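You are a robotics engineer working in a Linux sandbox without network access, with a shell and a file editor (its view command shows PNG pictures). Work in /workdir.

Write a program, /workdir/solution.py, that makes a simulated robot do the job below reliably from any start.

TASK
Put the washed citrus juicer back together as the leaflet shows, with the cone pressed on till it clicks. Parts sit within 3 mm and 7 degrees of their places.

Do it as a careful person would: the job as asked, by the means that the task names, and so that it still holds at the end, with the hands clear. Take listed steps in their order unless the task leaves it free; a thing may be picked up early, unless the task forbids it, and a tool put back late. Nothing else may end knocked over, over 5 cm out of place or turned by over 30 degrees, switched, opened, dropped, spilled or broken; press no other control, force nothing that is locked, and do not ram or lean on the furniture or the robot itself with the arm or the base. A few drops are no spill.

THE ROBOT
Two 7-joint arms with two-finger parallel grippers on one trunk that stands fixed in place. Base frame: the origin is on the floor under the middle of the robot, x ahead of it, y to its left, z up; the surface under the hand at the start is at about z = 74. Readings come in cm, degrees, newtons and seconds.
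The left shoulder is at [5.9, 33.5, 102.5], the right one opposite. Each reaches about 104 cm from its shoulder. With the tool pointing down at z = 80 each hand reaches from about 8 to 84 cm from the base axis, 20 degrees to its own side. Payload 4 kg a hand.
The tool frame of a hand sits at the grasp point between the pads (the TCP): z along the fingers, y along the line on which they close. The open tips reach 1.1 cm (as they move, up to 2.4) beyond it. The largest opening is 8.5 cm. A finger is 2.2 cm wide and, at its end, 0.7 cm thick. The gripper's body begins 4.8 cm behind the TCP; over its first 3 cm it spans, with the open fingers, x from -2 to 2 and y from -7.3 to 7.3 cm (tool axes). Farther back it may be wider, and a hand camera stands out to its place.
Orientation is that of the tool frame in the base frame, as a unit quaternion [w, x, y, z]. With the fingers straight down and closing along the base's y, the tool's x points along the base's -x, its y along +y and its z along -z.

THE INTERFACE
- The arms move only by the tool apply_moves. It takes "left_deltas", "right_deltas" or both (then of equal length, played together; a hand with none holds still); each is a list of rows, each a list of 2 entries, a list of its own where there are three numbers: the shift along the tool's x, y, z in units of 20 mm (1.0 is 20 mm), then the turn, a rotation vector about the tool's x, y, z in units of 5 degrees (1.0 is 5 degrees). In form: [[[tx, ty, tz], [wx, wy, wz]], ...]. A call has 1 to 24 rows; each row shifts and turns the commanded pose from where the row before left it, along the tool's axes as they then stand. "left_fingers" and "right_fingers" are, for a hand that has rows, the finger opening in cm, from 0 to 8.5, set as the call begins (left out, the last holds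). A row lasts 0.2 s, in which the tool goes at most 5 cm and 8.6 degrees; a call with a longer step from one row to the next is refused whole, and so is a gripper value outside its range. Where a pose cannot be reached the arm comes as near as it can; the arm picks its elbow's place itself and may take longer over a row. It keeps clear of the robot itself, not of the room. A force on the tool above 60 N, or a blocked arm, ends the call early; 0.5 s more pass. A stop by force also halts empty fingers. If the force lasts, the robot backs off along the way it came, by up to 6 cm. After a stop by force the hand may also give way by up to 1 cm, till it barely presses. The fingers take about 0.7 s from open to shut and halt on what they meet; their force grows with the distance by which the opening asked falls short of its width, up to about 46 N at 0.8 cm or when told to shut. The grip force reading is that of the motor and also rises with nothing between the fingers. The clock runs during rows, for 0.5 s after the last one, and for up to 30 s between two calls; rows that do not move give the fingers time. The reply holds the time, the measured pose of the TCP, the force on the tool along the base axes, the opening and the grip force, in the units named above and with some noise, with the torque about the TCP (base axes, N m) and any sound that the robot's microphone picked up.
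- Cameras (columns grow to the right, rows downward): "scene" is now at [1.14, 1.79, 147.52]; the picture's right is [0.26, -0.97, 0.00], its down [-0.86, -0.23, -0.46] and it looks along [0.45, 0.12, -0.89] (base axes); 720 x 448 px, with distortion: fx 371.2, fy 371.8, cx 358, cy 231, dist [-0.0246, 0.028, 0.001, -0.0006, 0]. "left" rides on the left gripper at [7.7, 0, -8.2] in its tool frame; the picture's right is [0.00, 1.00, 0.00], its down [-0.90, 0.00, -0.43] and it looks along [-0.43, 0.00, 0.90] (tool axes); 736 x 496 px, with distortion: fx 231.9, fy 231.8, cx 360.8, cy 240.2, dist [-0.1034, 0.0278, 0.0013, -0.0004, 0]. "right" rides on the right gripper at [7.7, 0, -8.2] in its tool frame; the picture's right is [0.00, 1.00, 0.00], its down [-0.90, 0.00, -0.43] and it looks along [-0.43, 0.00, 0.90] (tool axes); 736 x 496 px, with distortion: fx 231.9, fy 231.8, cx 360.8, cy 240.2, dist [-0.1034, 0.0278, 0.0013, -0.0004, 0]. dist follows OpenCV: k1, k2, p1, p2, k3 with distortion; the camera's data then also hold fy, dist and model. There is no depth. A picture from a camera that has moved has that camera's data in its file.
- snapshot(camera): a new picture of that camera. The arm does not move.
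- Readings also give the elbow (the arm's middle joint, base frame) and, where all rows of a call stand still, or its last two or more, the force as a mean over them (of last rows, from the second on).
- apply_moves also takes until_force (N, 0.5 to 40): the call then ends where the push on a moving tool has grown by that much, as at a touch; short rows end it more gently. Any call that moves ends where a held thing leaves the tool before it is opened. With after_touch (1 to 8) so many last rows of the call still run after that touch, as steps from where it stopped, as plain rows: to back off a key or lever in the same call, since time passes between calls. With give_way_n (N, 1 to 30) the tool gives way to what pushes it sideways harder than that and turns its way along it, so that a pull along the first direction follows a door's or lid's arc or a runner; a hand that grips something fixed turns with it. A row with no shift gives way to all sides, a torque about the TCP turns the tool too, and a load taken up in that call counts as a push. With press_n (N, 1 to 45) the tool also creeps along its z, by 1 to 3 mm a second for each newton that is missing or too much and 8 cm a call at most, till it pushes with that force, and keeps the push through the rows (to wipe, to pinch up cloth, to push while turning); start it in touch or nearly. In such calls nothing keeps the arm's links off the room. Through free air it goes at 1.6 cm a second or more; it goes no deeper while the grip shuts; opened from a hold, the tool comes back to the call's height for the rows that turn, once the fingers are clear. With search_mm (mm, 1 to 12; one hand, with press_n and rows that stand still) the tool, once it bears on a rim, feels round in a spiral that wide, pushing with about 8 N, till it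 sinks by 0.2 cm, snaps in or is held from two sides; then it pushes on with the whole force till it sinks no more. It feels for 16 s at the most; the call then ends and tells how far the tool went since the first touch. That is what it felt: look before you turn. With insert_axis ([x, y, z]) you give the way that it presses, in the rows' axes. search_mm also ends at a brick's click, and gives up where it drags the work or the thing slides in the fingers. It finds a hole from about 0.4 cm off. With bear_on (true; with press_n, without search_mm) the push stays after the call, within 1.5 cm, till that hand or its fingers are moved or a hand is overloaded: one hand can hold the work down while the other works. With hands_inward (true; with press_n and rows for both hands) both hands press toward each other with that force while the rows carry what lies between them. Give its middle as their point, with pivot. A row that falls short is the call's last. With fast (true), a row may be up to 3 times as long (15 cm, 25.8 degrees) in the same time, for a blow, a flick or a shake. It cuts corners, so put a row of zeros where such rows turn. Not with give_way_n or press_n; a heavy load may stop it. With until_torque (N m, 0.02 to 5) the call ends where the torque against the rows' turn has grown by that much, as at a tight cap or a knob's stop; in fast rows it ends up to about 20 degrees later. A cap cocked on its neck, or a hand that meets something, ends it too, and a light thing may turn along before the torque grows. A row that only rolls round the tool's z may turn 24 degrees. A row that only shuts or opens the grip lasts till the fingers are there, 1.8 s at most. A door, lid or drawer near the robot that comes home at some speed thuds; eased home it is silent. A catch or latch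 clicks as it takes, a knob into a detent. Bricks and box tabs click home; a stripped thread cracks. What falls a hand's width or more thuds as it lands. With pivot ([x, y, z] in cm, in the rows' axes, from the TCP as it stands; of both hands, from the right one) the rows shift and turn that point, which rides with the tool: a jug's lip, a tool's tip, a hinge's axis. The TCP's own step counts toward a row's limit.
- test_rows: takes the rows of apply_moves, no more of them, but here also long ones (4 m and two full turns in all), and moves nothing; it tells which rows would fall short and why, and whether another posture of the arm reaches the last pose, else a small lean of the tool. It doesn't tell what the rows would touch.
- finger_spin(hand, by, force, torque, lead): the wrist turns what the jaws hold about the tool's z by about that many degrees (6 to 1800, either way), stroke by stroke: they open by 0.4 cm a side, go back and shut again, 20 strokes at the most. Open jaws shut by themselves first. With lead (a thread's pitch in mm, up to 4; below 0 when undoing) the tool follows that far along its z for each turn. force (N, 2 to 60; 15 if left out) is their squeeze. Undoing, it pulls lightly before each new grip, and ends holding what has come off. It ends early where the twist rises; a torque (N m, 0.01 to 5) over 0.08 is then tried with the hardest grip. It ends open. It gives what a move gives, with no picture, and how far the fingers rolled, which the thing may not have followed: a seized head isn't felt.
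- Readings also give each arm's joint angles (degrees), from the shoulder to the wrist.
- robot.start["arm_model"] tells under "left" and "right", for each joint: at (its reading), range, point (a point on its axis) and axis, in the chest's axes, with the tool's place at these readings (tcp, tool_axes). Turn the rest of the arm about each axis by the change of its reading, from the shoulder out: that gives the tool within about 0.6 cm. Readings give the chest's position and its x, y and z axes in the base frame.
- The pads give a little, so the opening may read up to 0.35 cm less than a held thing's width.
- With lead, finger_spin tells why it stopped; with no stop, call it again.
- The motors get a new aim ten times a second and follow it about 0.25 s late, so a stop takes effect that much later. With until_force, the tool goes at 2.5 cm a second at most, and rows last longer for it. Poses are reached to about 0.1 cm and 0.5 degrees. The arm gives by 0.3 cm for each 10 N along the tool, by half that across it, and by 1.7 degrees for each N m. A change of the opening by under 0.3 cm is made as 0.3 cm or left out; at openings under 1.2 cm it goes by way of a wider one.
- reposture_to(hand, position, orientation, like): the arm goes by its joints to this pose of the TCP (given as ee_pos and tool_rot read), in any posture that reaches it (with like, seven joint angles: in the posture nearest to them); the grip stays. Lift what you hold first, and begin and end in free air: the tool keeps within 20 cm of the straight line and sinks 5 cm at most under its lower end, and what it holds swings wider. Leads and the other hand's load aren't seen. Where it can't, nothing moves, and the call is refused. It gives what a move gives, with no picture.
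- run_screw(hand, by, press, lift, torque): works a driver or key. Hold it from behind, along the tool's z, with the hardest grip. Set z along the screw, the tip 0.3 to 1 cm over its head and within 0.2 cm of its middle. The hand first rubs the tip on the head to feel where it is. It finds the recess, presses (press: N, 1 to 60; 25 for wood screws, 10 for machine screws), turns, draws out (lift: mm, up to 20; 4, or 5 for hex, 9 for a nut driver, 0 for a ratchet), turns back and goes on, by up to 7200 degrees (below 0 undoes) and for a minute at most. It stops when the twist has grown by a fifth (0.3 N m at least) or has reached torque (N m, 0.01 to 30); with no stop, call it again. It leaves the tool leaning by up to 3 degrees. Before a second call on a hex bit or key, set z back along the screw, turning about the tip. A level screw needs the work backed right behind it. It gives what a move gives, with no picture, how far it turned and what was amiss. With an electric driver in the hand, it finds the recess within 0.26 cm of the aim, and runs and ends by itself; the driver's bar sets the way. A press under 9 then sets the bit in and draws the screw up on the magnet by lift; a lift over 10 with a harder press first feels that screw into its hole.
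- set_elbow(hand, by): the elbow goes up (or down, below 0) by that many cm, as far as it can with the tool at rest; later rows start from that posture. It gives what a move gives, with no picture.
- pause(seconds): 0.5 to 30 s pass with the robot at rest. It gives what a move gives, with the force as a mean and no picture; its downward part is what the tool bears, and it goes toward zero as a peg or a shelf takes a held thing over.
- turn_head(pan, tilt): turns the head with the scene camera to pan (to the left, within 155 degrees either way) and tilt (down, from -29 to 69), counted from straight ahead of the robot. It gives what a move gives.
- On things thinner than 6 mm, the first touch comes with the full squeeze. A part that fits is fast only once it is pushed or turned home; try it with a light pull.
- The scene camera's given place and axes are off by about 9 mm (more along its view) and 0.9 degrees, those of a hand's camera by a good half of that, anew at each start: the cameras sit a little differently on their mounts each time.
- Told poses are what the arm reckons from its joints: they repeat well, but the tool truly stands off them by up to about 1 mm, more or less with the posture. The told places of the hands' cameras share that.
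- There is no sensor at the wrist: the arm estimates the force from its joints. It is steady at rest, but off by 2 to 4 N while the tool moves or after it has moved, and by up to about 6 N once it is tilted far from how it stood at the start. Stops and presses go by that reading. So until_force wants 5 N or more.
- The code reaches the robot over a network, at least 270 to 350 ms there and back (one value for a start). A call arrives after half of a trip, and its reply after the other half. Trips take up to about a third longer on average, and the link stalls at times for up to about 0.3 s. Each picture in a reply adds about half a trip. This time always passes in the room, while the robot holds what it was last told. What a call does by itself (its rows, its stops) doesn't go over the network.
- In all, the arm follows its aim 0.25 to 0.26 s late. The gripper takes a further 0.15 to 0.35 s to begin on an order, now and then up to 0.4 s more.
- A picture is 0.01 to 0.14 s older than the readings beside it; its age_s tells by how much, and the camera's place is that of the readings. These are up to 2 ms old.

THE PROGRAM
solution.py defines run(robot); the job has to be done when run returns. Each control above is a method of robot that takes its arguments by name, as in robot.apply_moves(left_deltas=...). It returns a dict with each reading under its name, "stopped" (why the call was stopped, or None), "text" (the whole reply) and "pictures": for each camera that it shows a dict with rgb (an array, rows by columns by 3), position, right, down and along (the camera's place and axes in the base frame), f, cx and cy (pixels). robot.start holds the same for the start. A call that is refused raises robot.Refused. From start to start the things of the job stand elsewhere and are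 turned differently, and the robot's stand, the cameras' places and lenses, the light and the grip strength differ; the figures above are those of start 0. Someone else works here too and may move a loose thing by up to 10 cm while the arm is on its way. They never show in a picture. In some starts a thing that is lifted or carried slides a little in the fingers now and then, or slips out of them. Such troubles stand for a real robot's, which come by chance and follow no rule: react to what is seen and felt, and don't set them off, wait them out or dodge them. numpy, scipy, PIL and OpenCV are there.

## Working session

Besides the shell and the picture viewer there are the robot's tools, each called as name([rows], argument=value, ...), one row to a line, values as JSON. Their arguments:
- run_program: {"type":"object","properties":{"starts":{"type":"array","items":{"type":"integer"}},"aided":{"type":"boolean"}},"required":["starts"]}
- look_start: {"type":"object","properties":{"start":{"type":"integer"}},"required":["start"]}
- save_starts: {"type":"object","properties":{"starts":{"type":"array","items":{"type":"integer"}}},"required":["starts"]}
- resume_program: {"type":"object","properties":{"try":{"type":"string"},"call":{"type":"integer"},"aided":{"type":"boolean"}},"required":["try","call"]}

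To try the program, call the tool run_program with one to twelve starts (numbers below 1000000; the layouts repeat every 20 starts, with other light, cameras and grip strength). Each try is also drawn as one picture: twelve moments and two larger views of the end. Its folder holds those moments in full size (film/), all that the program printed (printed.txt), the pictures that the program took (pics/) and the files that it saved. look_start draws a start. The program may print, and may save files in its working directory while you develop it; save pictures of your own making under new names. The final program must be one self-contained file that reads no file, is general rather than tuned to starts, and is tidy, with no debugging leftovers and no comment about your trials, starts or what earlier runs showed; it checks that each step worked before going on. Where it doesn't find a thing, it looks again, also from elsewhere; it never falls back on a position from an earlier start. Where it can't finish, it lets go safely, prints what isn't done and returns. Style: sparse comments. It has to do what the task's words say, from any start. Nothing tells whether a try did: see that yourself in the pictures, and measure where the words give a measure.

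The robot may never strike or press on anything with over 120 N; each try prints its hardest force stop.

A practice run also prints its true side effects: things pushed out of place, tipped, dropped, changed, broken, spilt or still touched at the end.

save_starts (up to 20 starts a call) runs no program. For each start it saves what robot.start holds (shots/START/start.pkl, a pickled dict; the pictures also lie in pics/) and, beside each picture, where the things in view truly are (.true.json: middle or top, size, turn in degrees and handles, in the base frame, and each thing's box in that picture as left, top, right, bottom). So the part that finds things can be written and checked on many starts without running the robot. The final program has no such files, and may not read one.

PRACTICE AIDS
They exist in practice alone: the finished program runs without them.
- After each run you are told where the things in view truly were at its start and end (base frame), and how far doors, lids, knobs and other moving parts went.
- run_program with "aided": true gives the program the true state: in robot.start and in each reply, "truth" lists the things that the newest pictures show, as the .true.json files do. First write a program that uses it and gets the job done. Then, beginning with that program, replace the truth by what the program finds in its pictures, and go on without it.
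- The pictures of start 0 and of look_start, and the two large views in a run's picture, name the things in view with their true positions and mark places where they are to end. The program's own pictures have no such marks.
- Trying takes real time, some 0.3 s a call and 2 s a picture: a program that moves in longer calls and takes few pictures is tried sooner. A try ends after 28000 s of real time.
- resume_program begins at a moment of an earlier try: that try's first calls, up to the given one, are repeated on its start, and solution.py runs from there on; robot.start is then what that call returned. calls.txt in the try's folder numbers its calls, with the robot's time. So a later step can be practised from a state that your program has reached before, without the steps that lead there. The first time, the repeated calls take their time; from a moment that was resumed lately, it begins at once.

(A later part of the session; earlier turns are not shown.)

View /workdir/work/m0.png

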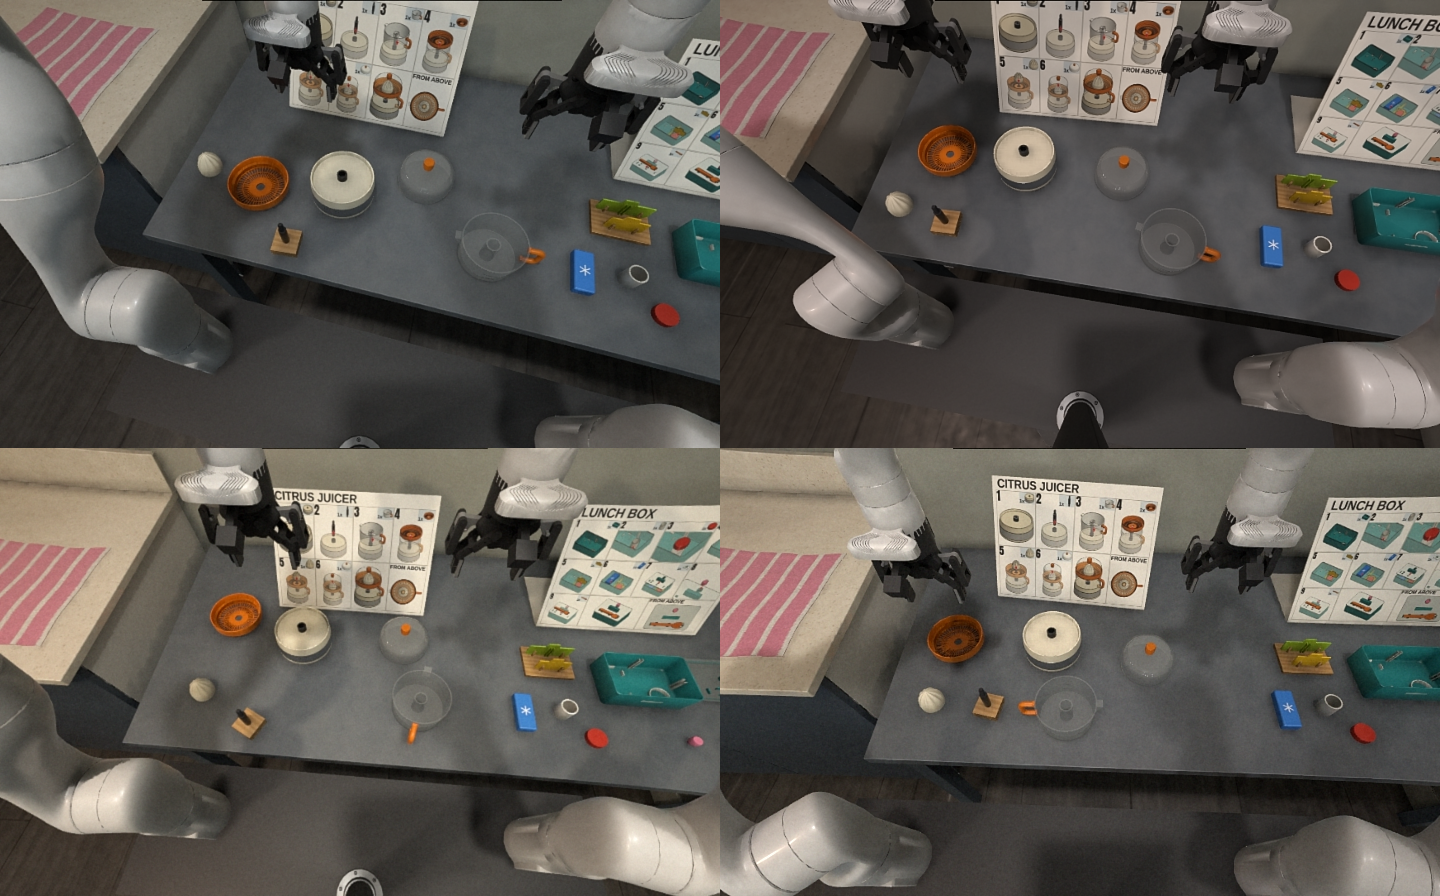

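View /workdir/work/m1.png

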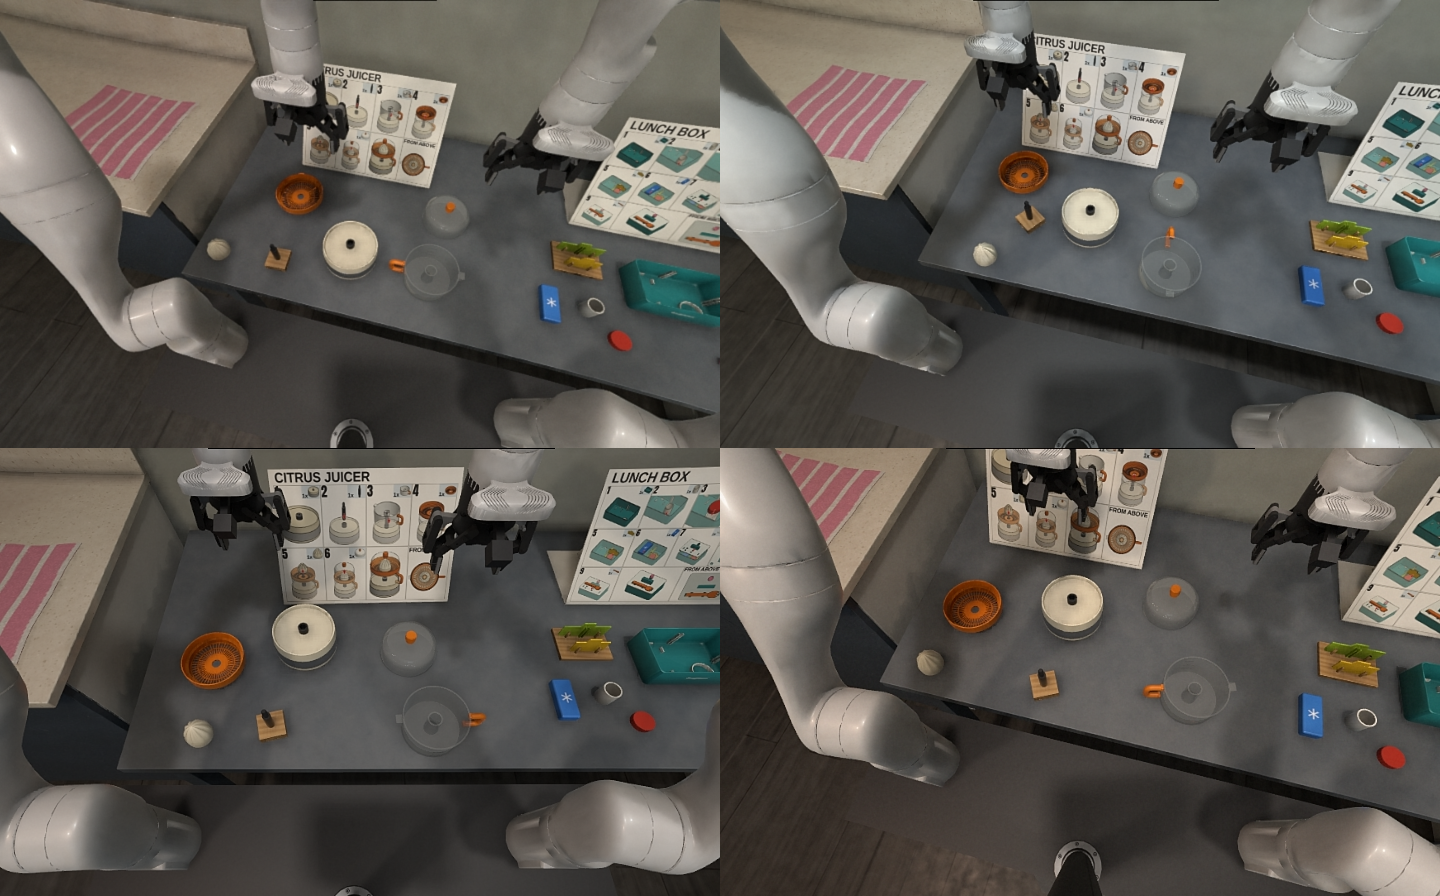

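View /workdir/work/m2.png

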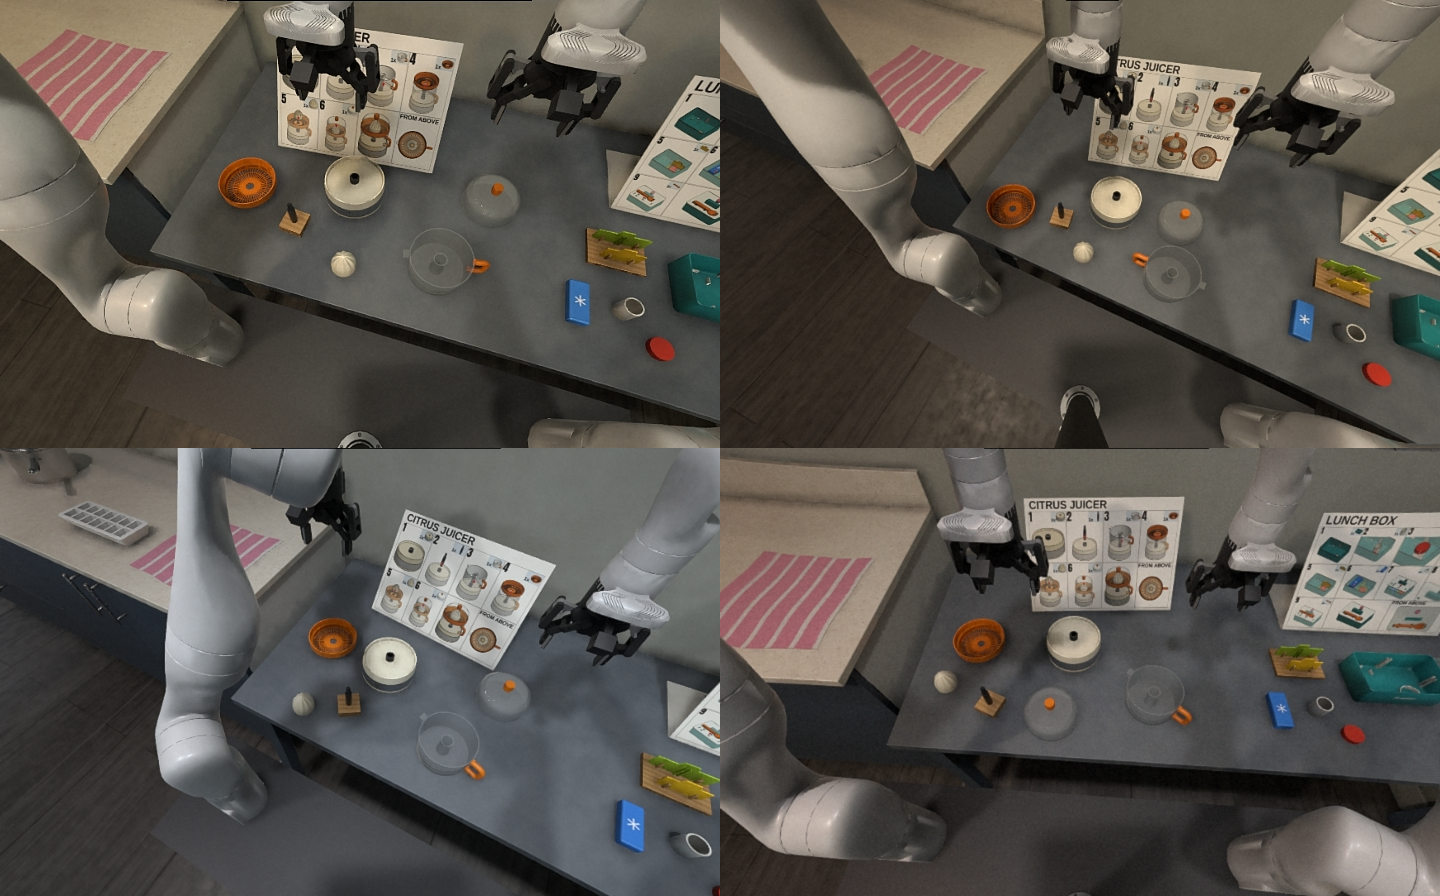

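View /workdir/work/m3.png

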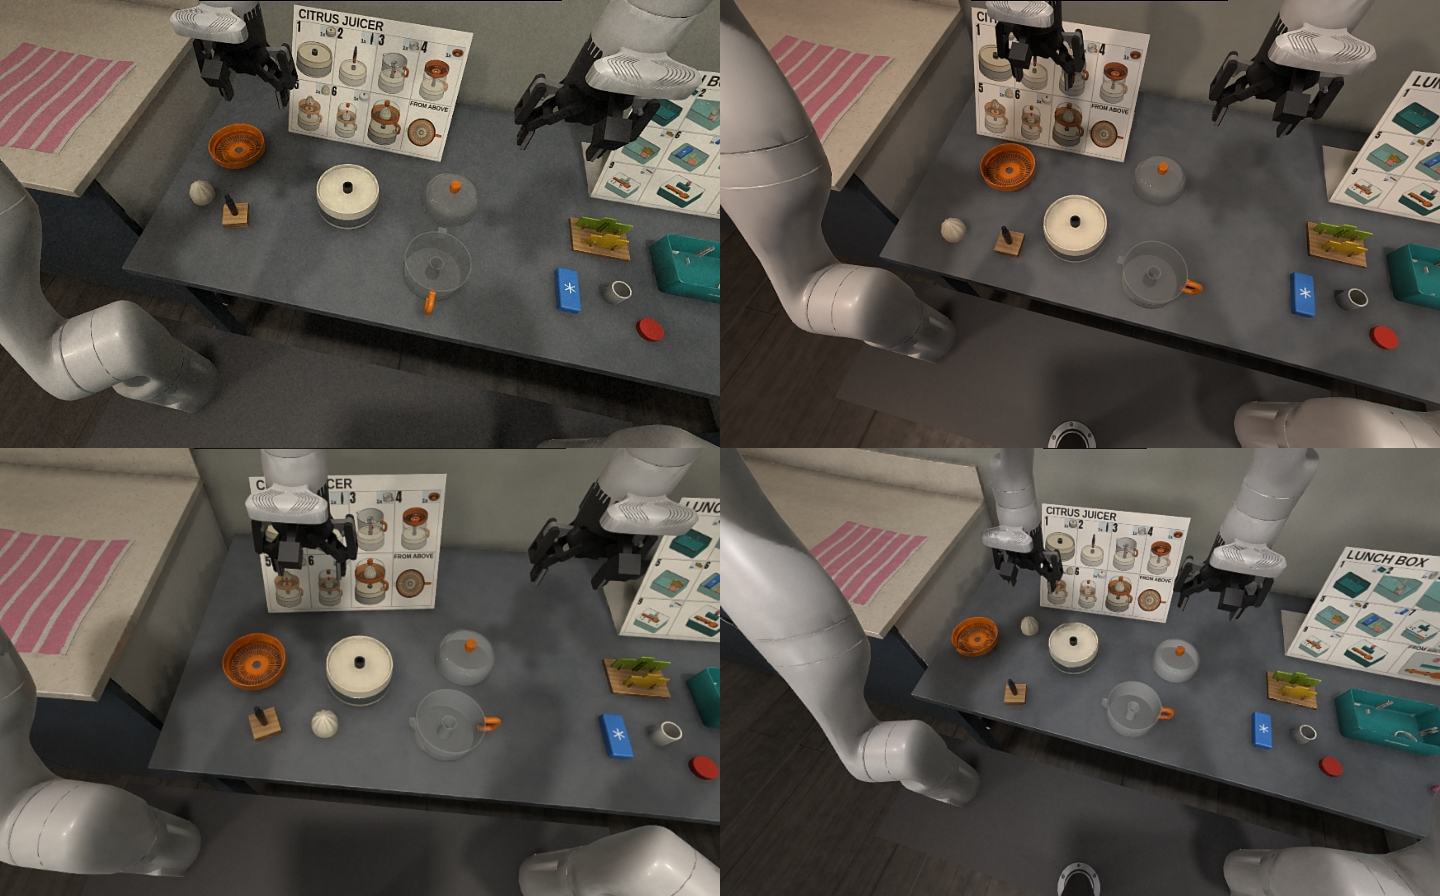

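View /workdir/work/m4.png

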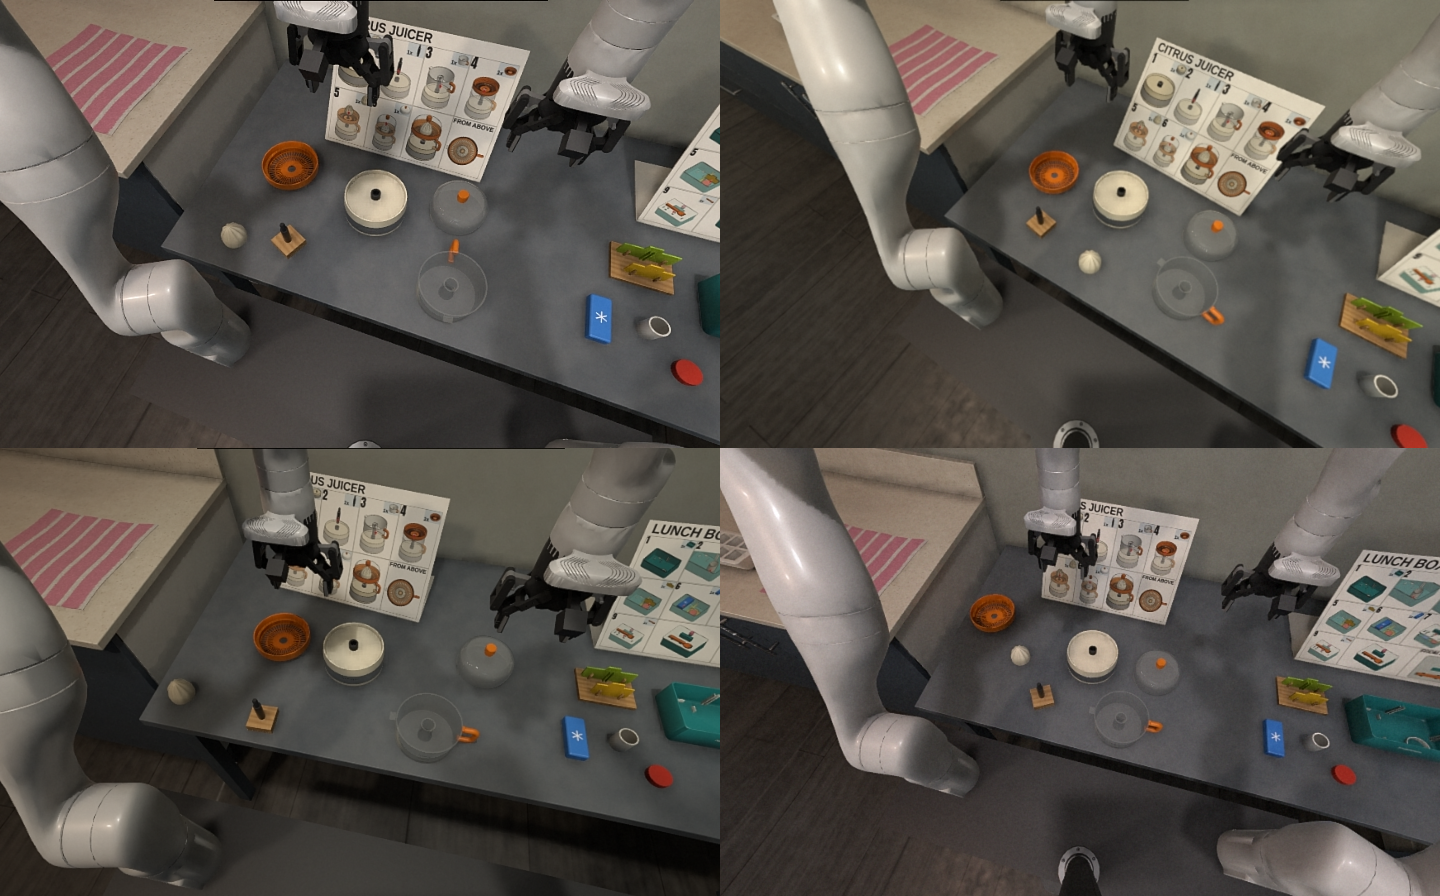

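```bash
cd /workdir; cat > work/lib0.py <<'E'
import numpy as np, cv2, pickle
from scipy.spatial.transform import Rotation as Rot
DOWN = np.diag([-1.0, 1.0, -1.0])
def Rz(d): return Rot.from_euler('z', d, degrees=True).as_matrix()
def Ry(d): return Rot.from_euler('y', d, degrees=True).as_matrix()
def Rx(d): return Rot.from_euler('x', d, degrees=True).as_matrix()
def qmat(q): return Rot.from_quat([q[1], q[2], q[3], q[0]]).as_matrix()
class Bot:
    def __init__(s, robot):
        s.r = robot; s.last = robot.start; s.n = 0; s.log = []
    def pose(s, h):
        return np.array(s.last[h + '_ee_pos'], float), qmat(s.last[h + '_tool_rot'])
    def rows(s, p0, R0, p1, R1, step=4.0, turn=8.0):
        rv = Rot.from_matrix(R0.T @ R1).as_rotvec()
        n = max(1, int(np.ceil(max(np.linalg.norm(p1 - p0) / step, np.degrees(np.linalg.norm(rv)) / turn))))
        out = []; R = R0
        for i in range(n):
            out.append([list(map(float, R.T @ (p1 - p0) / n / 2)), list(map(float, np.degrees(rv) / n / 5))])
            R = R @ Rot.from_rotvec(rv / n).as_matrix()
        return out
    def call(s, h, rows, fingers=None, **kw):
        a = {h + '_deltas': rows}
        if fingers is not None: a[h + '_fingers'] = fingers
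        s.last = s.r.apply_moves(**a, **kw)
        return s.last
    def go(s, h, p, R=None, fingers=None, step=4.0, **kw):
        p0, R0 = s.pose(h)
        R = R0 if R is None else R
        rows = s.rows(p0, R0, np.array(p, float), R, step)
        for i in range(0, len(rows), 24):
            r = s.call(h, rows[i:i + 24], fingers, **kw)
            if r['stopped']: print('STOP', r['stopped']); break
        p1, R1 = s.pose(h)
        print('go', h, np.round(p, 2), 'err', np.round(p1 - p, 2), np.round(np.degrees(Rot.from_matrix(R.T @ R1).as_rotvec()), 2), 'F', r[h+'_wrist_force'], 'op', r[h+'_opening'], 'j', r[h+'_joint angles'], 't', r['t'], list(r.get('pictures', {})))
        return r
    def snap(s, cam, tag=''):
        r = s.r.snapshot(camera=cam)
        pic = r['pictures'][cam]
        s.n += 1
        d = {k: v for k, v in r.items() if k != 'pictures'}
        pickle.dump(dict(pic=pic, r=d, cam=cam, last={k: v for k, v in s.last.items() if k != 'pictures'}), open(f'snap_{s.n:02d}_{tag}.pkl', 'wb'))
        cv2.imwrite(f'snap_{s.n:02d}_{tag}.png', np.ascontiguousarray(pic['rgb'][..., ::-1]))
        return r
E
cat > work/e1.py <<'E'
def run(robot):
    b = Bot(robot)
    print(robot.start.get('truth'))
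    r = b.go('right', [35, -35, 108], DOWN)
    print(r['text']); print(r.keys())
    R = Ry(-35) @ DOWN
    for i, (y, z, x) in enumerate([(18, 106, 62), (29, 104, 70), (18, 104, 70), (7, 104, 70), (7, 94, 64), (18, 94, 64), (29, 94, 64)]):
        b.go('left', [x, y, z], R)
        r = b.snap('left', 'leaf')
    print(r['text']); print(r.keys())
    b.go('left', [45, 25, 105], DOWN)
    b.go('left', [47, 17.5, 90], DOWN); b.snap('left', 'base')
    b.go('left', [45, 37, 90], DOWN);
    b.go('left', [44, 37, 82], DOWN); b.snap('left', 'strainer')
    b.go('left', [45, 51, 86], DOWN); b.snap('left', 'cone')
    b.go('left', [33, 26, 90], DOWN); b.snap('left', 'spindle')
    b.go('left', [45, 35, 105], DOWN)
    b.go('right', [41, -16, 100], DOWN); b.snap('right', 'jug')
    b.go('right', [41, -16, 88], DOWN); b.snap('right', 'jug')
    b.go('right', [55, 0, 88], DOWN); b.snap('right', 'cover')
    b.go('right', [45, -20, 105], DOWN)
E
cat work/lib0.py work/e1.py > solution.py
```

```text
(no output)
```

run_program(starts=[0], aided=true)

```text
start 0: the program ran to its end; ended at 49 s after 33 calls; force stops 0; side effects: none; picture: runs/002_start0/film.png
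truly, at the start (base frame, cm): juicer motor base middle [46.3, 17.5, 77.9], turned -95.0 degrees; drive spindle middle [30.4, 25.8, 78.8], turned -85.0 degrees; juice jug middle [38.9, -18.1, 77.4], turned -88.0 degrees; pulp strainer middle [43.0, 37.1, 75.5], turned 1.0 degrees; dust cover middle [54.5, -0.4, 77.8], turned 89.0 degrees; reamer cone middle [45.4, 51.1, 76.6], turned 75.0 degrees; spindle holder middle [30.4, 25.8, 75.0], turned -85.0 degrees; leaflet middle [79.0, 18.2, 87.3], turned -90.0 degrees; ice pack middle [39.5, -36.5, 75.1], turned -90.0 degrees; short divider middle [52.3, -45.0, 77.4], turned -90.0 degrees; dressing pot middle [40.5, -46.0, 76.0], turned -90.0 degrees; long divider middle [56.4, -45.0, 77.4], turned -90.0 degrees; peg rack middle [54.5, -45.0, 75.5], turned -90.0 degrees
truly, at the end (base frame, cm): juicer motor base middle [46.3, 17.5, 77.9], turned -95.0 degrees; drive spindle middle [30.4, 25.8, 78.8], turned -85.0 degrees; juice jug middle [38.9, -18.1, 77.4], turned -88.0 degrees; pulp strainer middle [43.0, 37.1, 75.5], turned 1.0 degrees; dust cover middle [54.5, -0.4, 77.8], turned 89.0 degrees; reamer cone middle [45.4, 51.1, 76.6], turned 75.0 degrees; ice pack middle [39.5, -36.5, 75.1], turned -90.0 degrees; spindle holder middle [30.4, 25.8, 75.0], turned -85.0 degrees; short divider middle [52.3, -45.0, 77.4], turned -90.0 degrees; long divider middle [56.4, -45.0, 77.4], turned -90.0 degrees; dressing pot middle [40.5, -46.0, 76.0], turned -90.0 degrees; peg rack middle [54.5, -45.0, 75.5], turned -90.0 degrees; leaflet middle [79.0, 18.2, 87.3], turned -90.0 degrees
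0, 26.2, -25.2, 86.9, 25.9, 35.9, 156.0] t 8.2 []
go left [ 70  18 104] err [ 0.07 -0.03 -0.14] [-0.29 -0.17  0.21] F [1.4, 2.9, -2.7] op 8.52 j [5.5, 28.7, -19.9, 82.4, 33.4, 41.0, 139.9] t 10.3 []
go left [ 70   7 104] err [0.04 0.08 0.01] [-0.18  0.09 -0.18] F [0.6, 2.0, -1.4] op 8.52 j [20.3, 34.1, -16.1, 72.1, 36.1, 49.0, 130.5] t 12.4 []
go left [64  7 94] err [-0.11  0.02  0.07] [ 0.32 -0.17  0.26] F [0.5, 1.8, 0.2] op 8.52 j [27.5, 32.6, -7.9, 94.1, 47.3, 31.2, 110.7] t 14.4 []
go left [64 18 94] err [-0.01 -0.05 -0.04] [ 0.11 -0.02 -0.03] F [0.9, 1.7, -0.6] op 8.52 j [13.3, 27.7, -9.8, 103.5, 47.2, 22.2, 119.1] t 16.5 []
go left [64 29 94] err [-0.02 -0.03  0.08] [ 0.07 -0.02 -0.14] F [2.5, 1.1, 0.1] op 8.52 j [-7.8, 25.8, -18.1, 108.0, 43.7, 16.4, 134.8] t 18.6 []
taken
dict_keys(['stopped', 'text', 'taken', 'truth', 'pictures'])
go left [ 45  25 105] err [ 0.08 -0.11  0.03] [-0.34  0.   -0.11] F [0.9, 2.4, -1.3] op 8.52 j [-17.5, 16.8, -39.0, 89.9, 11.1, 77.2, 157.1] t 21.2 []
go left [47.  17.5 90. ] err [-0.09 -0.14 -0.01] [ 0.    0.34 -0.23] F [2.1, -0.7, -0.4] op 8.52 j [-3.0, 31.6, -35.1, 99.6, 21.1, 55.9, 139.5] t 23.1 []
go left [45 37 90] err [-0.03  0.17 -0.02] [ 0.34 -0.23 -0.11] F [-0.2, 0.2, -1.1] op 8.52 j [-33.5, 26.4, -37.2, 108.7, 19.9, 51.2, 166.5] t 25.7 []
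go left [44 37 82] err [ 0.06  0.   -0.06] [-0.34  0.11  0.34] F [1.0, 0.3, 0.3] op 8.52 j [-28.1, 33.9, -31.1, 115.7, 28.4, 37.9, 158.8] t 27.2 []
go left [45 51 86] err [-0.09  0.08 -0.01] [ 0.34  0.34 -0.11] F [3.3, -1.3, -0.8] op 8.52 j [-59.2, 41.8, -53.8, 103.8, 40.0, 56.1, 168.3] t 29.5 []
go left [33 26 90] err [ 0.13 -0.01 -0.15] [-0.11 -0.11 -0.23] F [2.0, -0.7, -0.6] op 8.52 j [-38.7, 21.7, -66.7, 126.8, 27.6, 47.6, 134.0] t 33.4 []
go left [ 45  35 105] err [-0.04 -0.13  0.07] [ 0.11 -0.34  0.34] F [1.6, 0.4, -2.4] op 8.52 j [-51.1, 25.5, -71.2, 91.2, 24.4, 80.7, 158.0] t 36.9 []
go right [ 41 -16 100] err [ 0.06 -0.06  0.11] [ 0.   -0.11  0.11] F [0.5, 0.5, -0.8] op 8.52 j [-19.7, 26.5, -65.7, 97.9, 25.4, 72.2, 128.2] t 39.9 []
go right [ 41 -16  88] err [-0.03 -0.02 -0.09] [0.11 0.   0.11] F [1.5, 0.2, -0.2] op 8.52 j [-12.1, 35.5, -56.0, 110.4, 36.6, 54.0, 118.1] t 42.2 []
go right [55  0 88] err [-0.05 -0.01  0.06] [0.11 0.   0.11] F [1.1, 0.8, 0.5] op 8.52 j [13.0, 54.8, -48.2, 66.5, 39.3, 74.4, 121.7] t 45.1 []
go right [ 45 -20 105] err [ 0.18 -0.01 -0.05] [0.   0.11 0.  ] F [1.1, 0.5, 0.1] op 8.52 j [-23.9, 26.8, -64.7, 87.1, 24.3, 81.6, 138.0] t 48.9 []
```

look_start(start=2)

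```text
t: 0.0
left_ee_pos: [41.89, 18.93, 110.78]
left_tool_rot: [0.0, -0.001, 1.0, 0.0]
left_wrist_force: [0.0, 0.0, 0.0]
left_moment: [0.0, 0.0, 0.0]
left_opening: 8.51
left_grasp_force: 0.0
left_joint angles: [-5.9, 12.6, -34.8, 83.3, 7.1, 86.4, 151.3]
left_elbow: [14.71, 34.59, 143.59]
right_ee_pos: [42.98, -16.3, 110.13]
right_tool_rot: [0.0, 0.0, 1.0, 0.0]
right_wrist_force: [0.0, 0.0, 0.0]
right_moment: [0.0, 0.0, 0.0]
right_opening: 8.51
right_grasp_force: 0.3
right_joint angles: [-8.4, 17.7, -45.6, 80.7, 12.6, 86.8, 143.5]
right_elbow: [18.09, -35.5, 142.7]
chest position: [0.0, -0.01, 102.48]
chest axes: [[1.0, 0.0004, 0.0], [-0.0004, 1.0, 0.0], [0.0, 0.0, 1.0]]
head pan, tilt: [5.1, 62.9]
pictures: runs/003_start2/pics/000_scene.png, runs/003_start2/pics/000_right.png, runs/003_start2/pics/000_left.png
```

```bash
cd /workdir; ls -R runs/002_start0 | head -80; head -c 3500 runs/002_start0/printed.txt; head runs/002_start0/calls.txt
```

```text
runs/002_start0:
calls.txt
film
film.png
pics
printed.txt
snap_01_leaf.pkl
snap_01_leaf.png
snap_02_leaf.pkl
snap_02_leaf.png
snap_03_leaf.pkl
snap_03_leaf.png
snap_04_leaf.pkl
snap_04_leaf.png
snap_05_leaf.pkl
snap_05_leaf.png
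snap_06_leaf.pkl
snap_06_leaf.png
snap_07_leaf.pkl
snap_07_leaf.png
snap_08_base.pkl
snap_08_base.png
snap_09_strainer.pkl
snap_09_strainer.png
snap_10_cone.pkl
snap_10_cone.png
snap_11_spindle.pkl
snap_11_spindle.png
snap_12_jug.pkl
snap_12_jug.png
snap_13_jug.pkl
snap_13_jug.png
snap_14_cover.pkl
snap_14_cover.png
solution.py

runs/002_start0/film:
00_0s.png
01_6s.png
02_6s.png
03_12s.png
04_19s.png
05_26s.png
06_26s.png
07_33s.png
08_40s.png
09_45s.png
10_45s.png
11_49s.png

runs/002_start0/pics:
000_left.json
000_left.png
000_right.json
000_right.png
000_scene.json
000_scene.png
004_left.json
004_left.png
006_left.json
006_left.png
008_left.json
008_left.png
011_left.json
011_left.png
013_left.json
013_left.png
015_left.json
015_left.png
018_left.json
018_left.png
021_left.json
021_left.png
025_left.json
025_left.png
027_left.json
027_left.png
030_left.json
030_left.png
034_right.json
[{'name': 'juicer motor base', 'centre': [46.3, 17.5, 77.9], 'size': [14.4, 14.4, 7.8], 'yaw': -95.0, 'tilt': 0, 'foot_top_z': [74.0, 81.8]}, {'name': 'drive spindle', 'centre': [30.4, 25.8, 78.8], 'size': [1.7, 1.7, 8.8], 'yaw': -85.0, 'tilt': 0, 'foot_top_z': [74.4, 83.2]}, {'name': 'juice jug', 'centre': [38.9, -18.1, 77.4], 'size': [18.9, 13.5, 6.8], 'yaw': -88.0, 'tilt': 0, 'foot_top_z': [74.0, 80.8]}, {'name': 'pulp strainer', 'centre': [43.0, 37.1, 75.5], 'size': [13.9, 13.9, 3.0], 'yaw': 1.0, 'tilt': 0, 'foot_top_z': [74.0, 77.0]}, {'name': 'dust cover', 'centre': [54.5, -0.4, 77.8], 'size': [13.0, 13.0, 7.7], 'yaw': 89.0, 'tilt': 0, 'foot_top_z': [74.0, 81.7]}, {'name': 'reamer cone', 'centre': [45.4, 51.1, 76.6], 'size': [5.4, 5.4, 5.2], 'yaw': 75.0, 'tilt': 0, 'foot_top_z': [74.0, 79.2]}, {'name': 'spindle holder', 'centre': [30.4, 25.8, 75.0], 'size': [5.6, 5.6, 2.0], 'yaw':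 -85.0, 'tilt': 0, 'foot_top_z': [74.0, 76.0]}, {'name': 'leaflet', 'centre': [79.0, 18.2, 87.3], 'size': [42.0, 19.3, 26.5], 'yaw': -90.0, 'tilt': 0, 'foot_top_z': [74.0, 100.5]}, {'name': 'ice pack', 'centre': [39.5, -36.5, 75.1], 'size': [4.2, 9.4, 2.2], 'yaw': -90.0, 'tilt': 0, 'foot_top_z': [74.0, 76.2]}, {'name': 'short divider', 'centre': [52.3, -45.0, 77.4], 'size': [7.9, 0.3, 4.8], 'yaw': -90.0, 'tilt': 0, 'foot_top_z': [75.0, 79.8]}, {'name': 'dressing pot', 'centre': [40.5, -46.0, 76.0], 'size': [3.8, 3.8, 4.0], 'yaw': -90.0, 'tilt': 0, 'foot_top_z': [74.0, 78.0]}, {'name': 'long divider', 'centre': [56.4, -45.0, 77.4], 'size': [11.1, 0.9, 4.8], 'yaw': -90.0, 'tilt': 0, 'foot_top_z': [75.0, 79.8]}, {'name': 'peg rack', 'centre': [54.5, -45.0, 75.5], 'size': [12.4, 9.0, 3.0], 'yaw': -90.0, 'tilt': 0, 'foot_top_z': [74.0, 77.0]}]
go right [ 35 -35 108] err [-0.03  0.   -0.02] [-0.11  0.   -0.11] F [1.9, 0.4, -0.6] op 8.52 j [-95.3, 8.9, -99.3, 101.3, 8.8, 80.3, 174.5] t 4.2 []
t: 4.2
left_ee_pos: [48.71, 24.08, 101.3]
left_tool_rot: [0.0, 0.001, 1.0, 0.001]
left_wrist_force: [1.7, 0.3, 0.9]
left_moment: [-0.09, 0.2, -0.01]
left_opening: 8.52
left_grasp_force: 0.0
left_joint angles: [-7.5, 21.7, -27.5, 88.6, 10.4, 72.3, 158.6]
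left_elbow: [21.11, 35.61, 141.7]
right_ee_pos: [34.97, -35.0, 107.98]
right_tool_rot: [0.0, -0.001, 1.0, 0.001]
right_wrist_force: [1.9, 0.4, -0.6]
right_moment: [-0.18, 0.37, -0.06]
right_opening: 8.52
right_grasp_force: 0.0
right_joint angles: [-95.3, 8.9, -99.3, 101.3, 8.8, 80.3, 174.5]
right_elbow: [4.2, -38.7, 144.1]
right joints allow a turn about the tool's z of: [360.0, -70.0]
chest position: [0.0, 0.01, 102.49]
chest axes: [[1.0, 0.0, 0.0], [0.0, 1.0, 0.0], [0.0, 0.0, 1.0]]
head pan, tilt: [14.9, 62.4]
dict_keys(['stopped', 'text', 't', 'left_ee_pos', 'left_tool_rot', 'left_wrist_force', 'left_moment', 'left_opening', 'left_grasp_force', 'left_joint angles', 'left_elbow', 'right_ee_pos', 'right_tool_rot', 'right_wrist_force', 'right_moment', 'right_opening', 'right_grasp_force', 'right_joint angles', 'right_elbow', "right joints allow a turn about the tool's z of", 'chest position', 'chest axes', 'head pan, tilt', 'truth', 'pictures'])
go left [ 62  18 106] err [ 0.01 -0.03 -0.07] [ 0.07  0.31 -0.14] F [1.2, 0.3, -0.6] op 8.52 j [4.8, 18.0, -21.9, 94.3, 31.7, 40.2, 136.8] t 6.1 []
go left [ 70  29 104] err [-0.02  0.01  0.17] [ 0.25 -0.28  0.04] F [1.0, 2.2, -0.6] op 8.52 j [-12.0, 26.2, -25.2, 86.9, 25.9, 35.9, 156.0] t 8.2 []
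go left [ 70  18 104] err [ 0.07 -0.03 -0.14] [-0.29 -0.17  0.21] F [1.4, 2.9, -2.7] op 1 4.2 s apply_moves
2 6.1 s apply_moves
3 6.4 s snapshot
4 8.2 s apply_moves
5 8.6 s snapshot
6 10.3 s apply_moves
7 10.6 s snapshot
8 12.4 s apply_moves
9 12.7 s snapshot
10 14.4 s apply_moves
```

View /workdir/runs/002_start0/film.png

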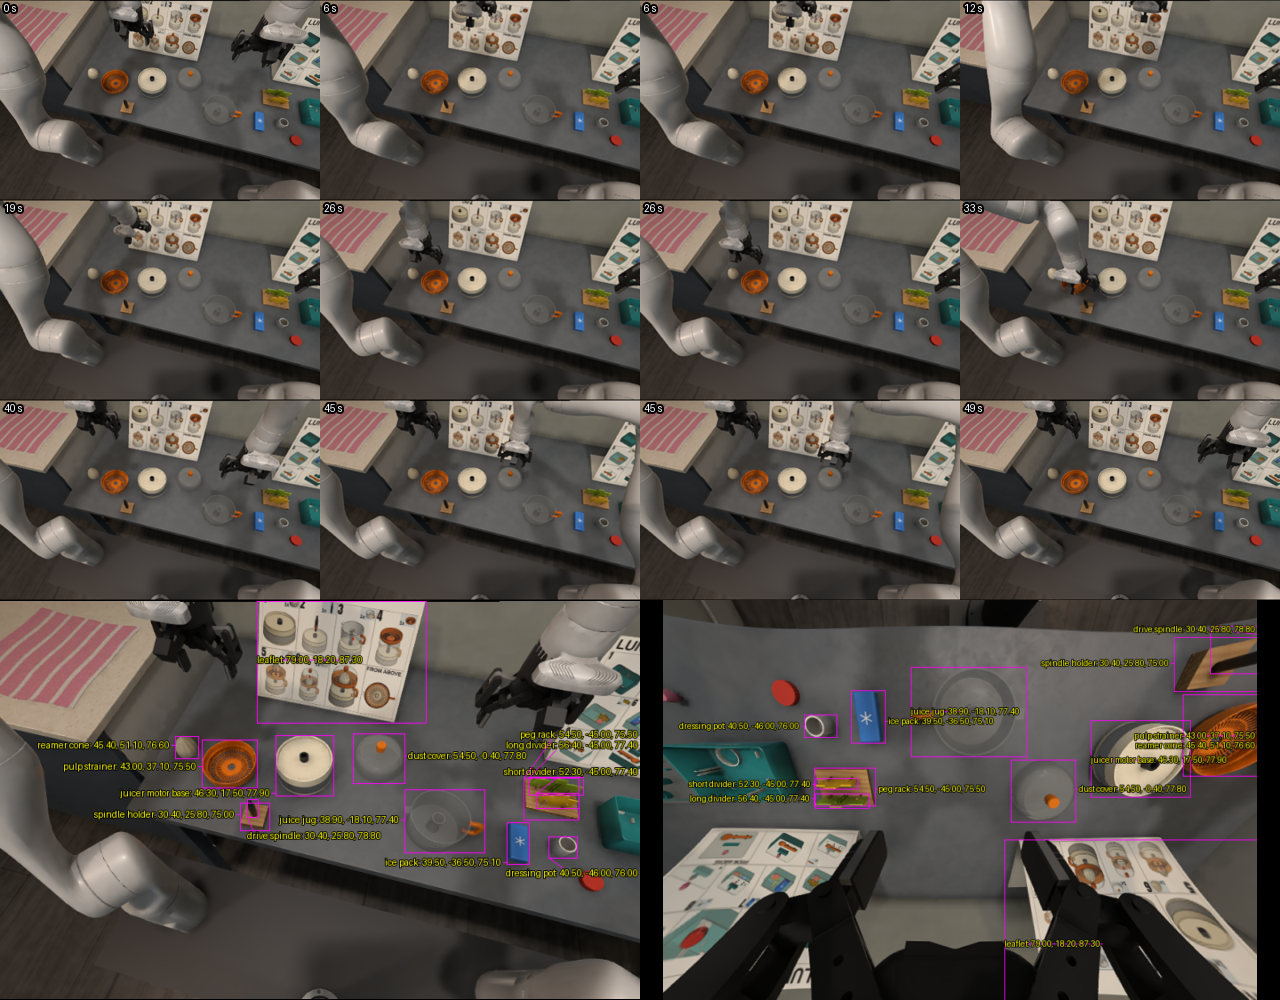

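```bash
cd /workdir; cat > work/mont.py <<'E'
import sys,cv2,numpy as np
out=sys.argv[1]; cols=int(sys.argv[2]); sc=float(sys.argv[3]); fs=sys.argv[4:]
ims=[]
for f in fs:
    rot=f.endswith('@'); f=f.rstrip('@')
    im=cv2.imread(f)
    if rot: im=im[::-1,::-1].copy()
    im=cv2.resize(im,None,fx=sc,fy=sc,interpolation=cv2.INTER_CUBIC if sc>1 else cv2.INTER_AREA)
    cv2.putText(im,f.split('/')[-1][:-4],(4,14),0,0.5,(0,255,255),1)
    ims.append(im)
H=max(i.shape[0] for i in ims);W=max(i.shape[1] for i in ims)
M=np.zeros((H*((len(ims)+cols-1)//cols),W*cols,3),np.uint8)
for k,i in enumerate(ims): M[k//cols*H:k//cols*H+i.shape[0],k%cols*W:k%cols*W+i.shape[1]]=i
cv2.imwrite(out,M)
E
D=runs/002_start0; python3 work/mont.py work/a.png 2 1 $D/snap_01_leaf.png@ $D/snap_02_leaf.png@ $D/snap_03_leaf.png@ $D/snap_04_leaf.png@ $D/snap_05_leaf.png@ $D/snap_07_leaf.png@;  python3 work/mont.py work/b.png 2 1 $D/snap_08*.png $D/snap_09*.png $D/snap_10*.png $D/snap_11*.png $D/snap_13*.png $D/snap_14*.png
```

```text
(no output)
```

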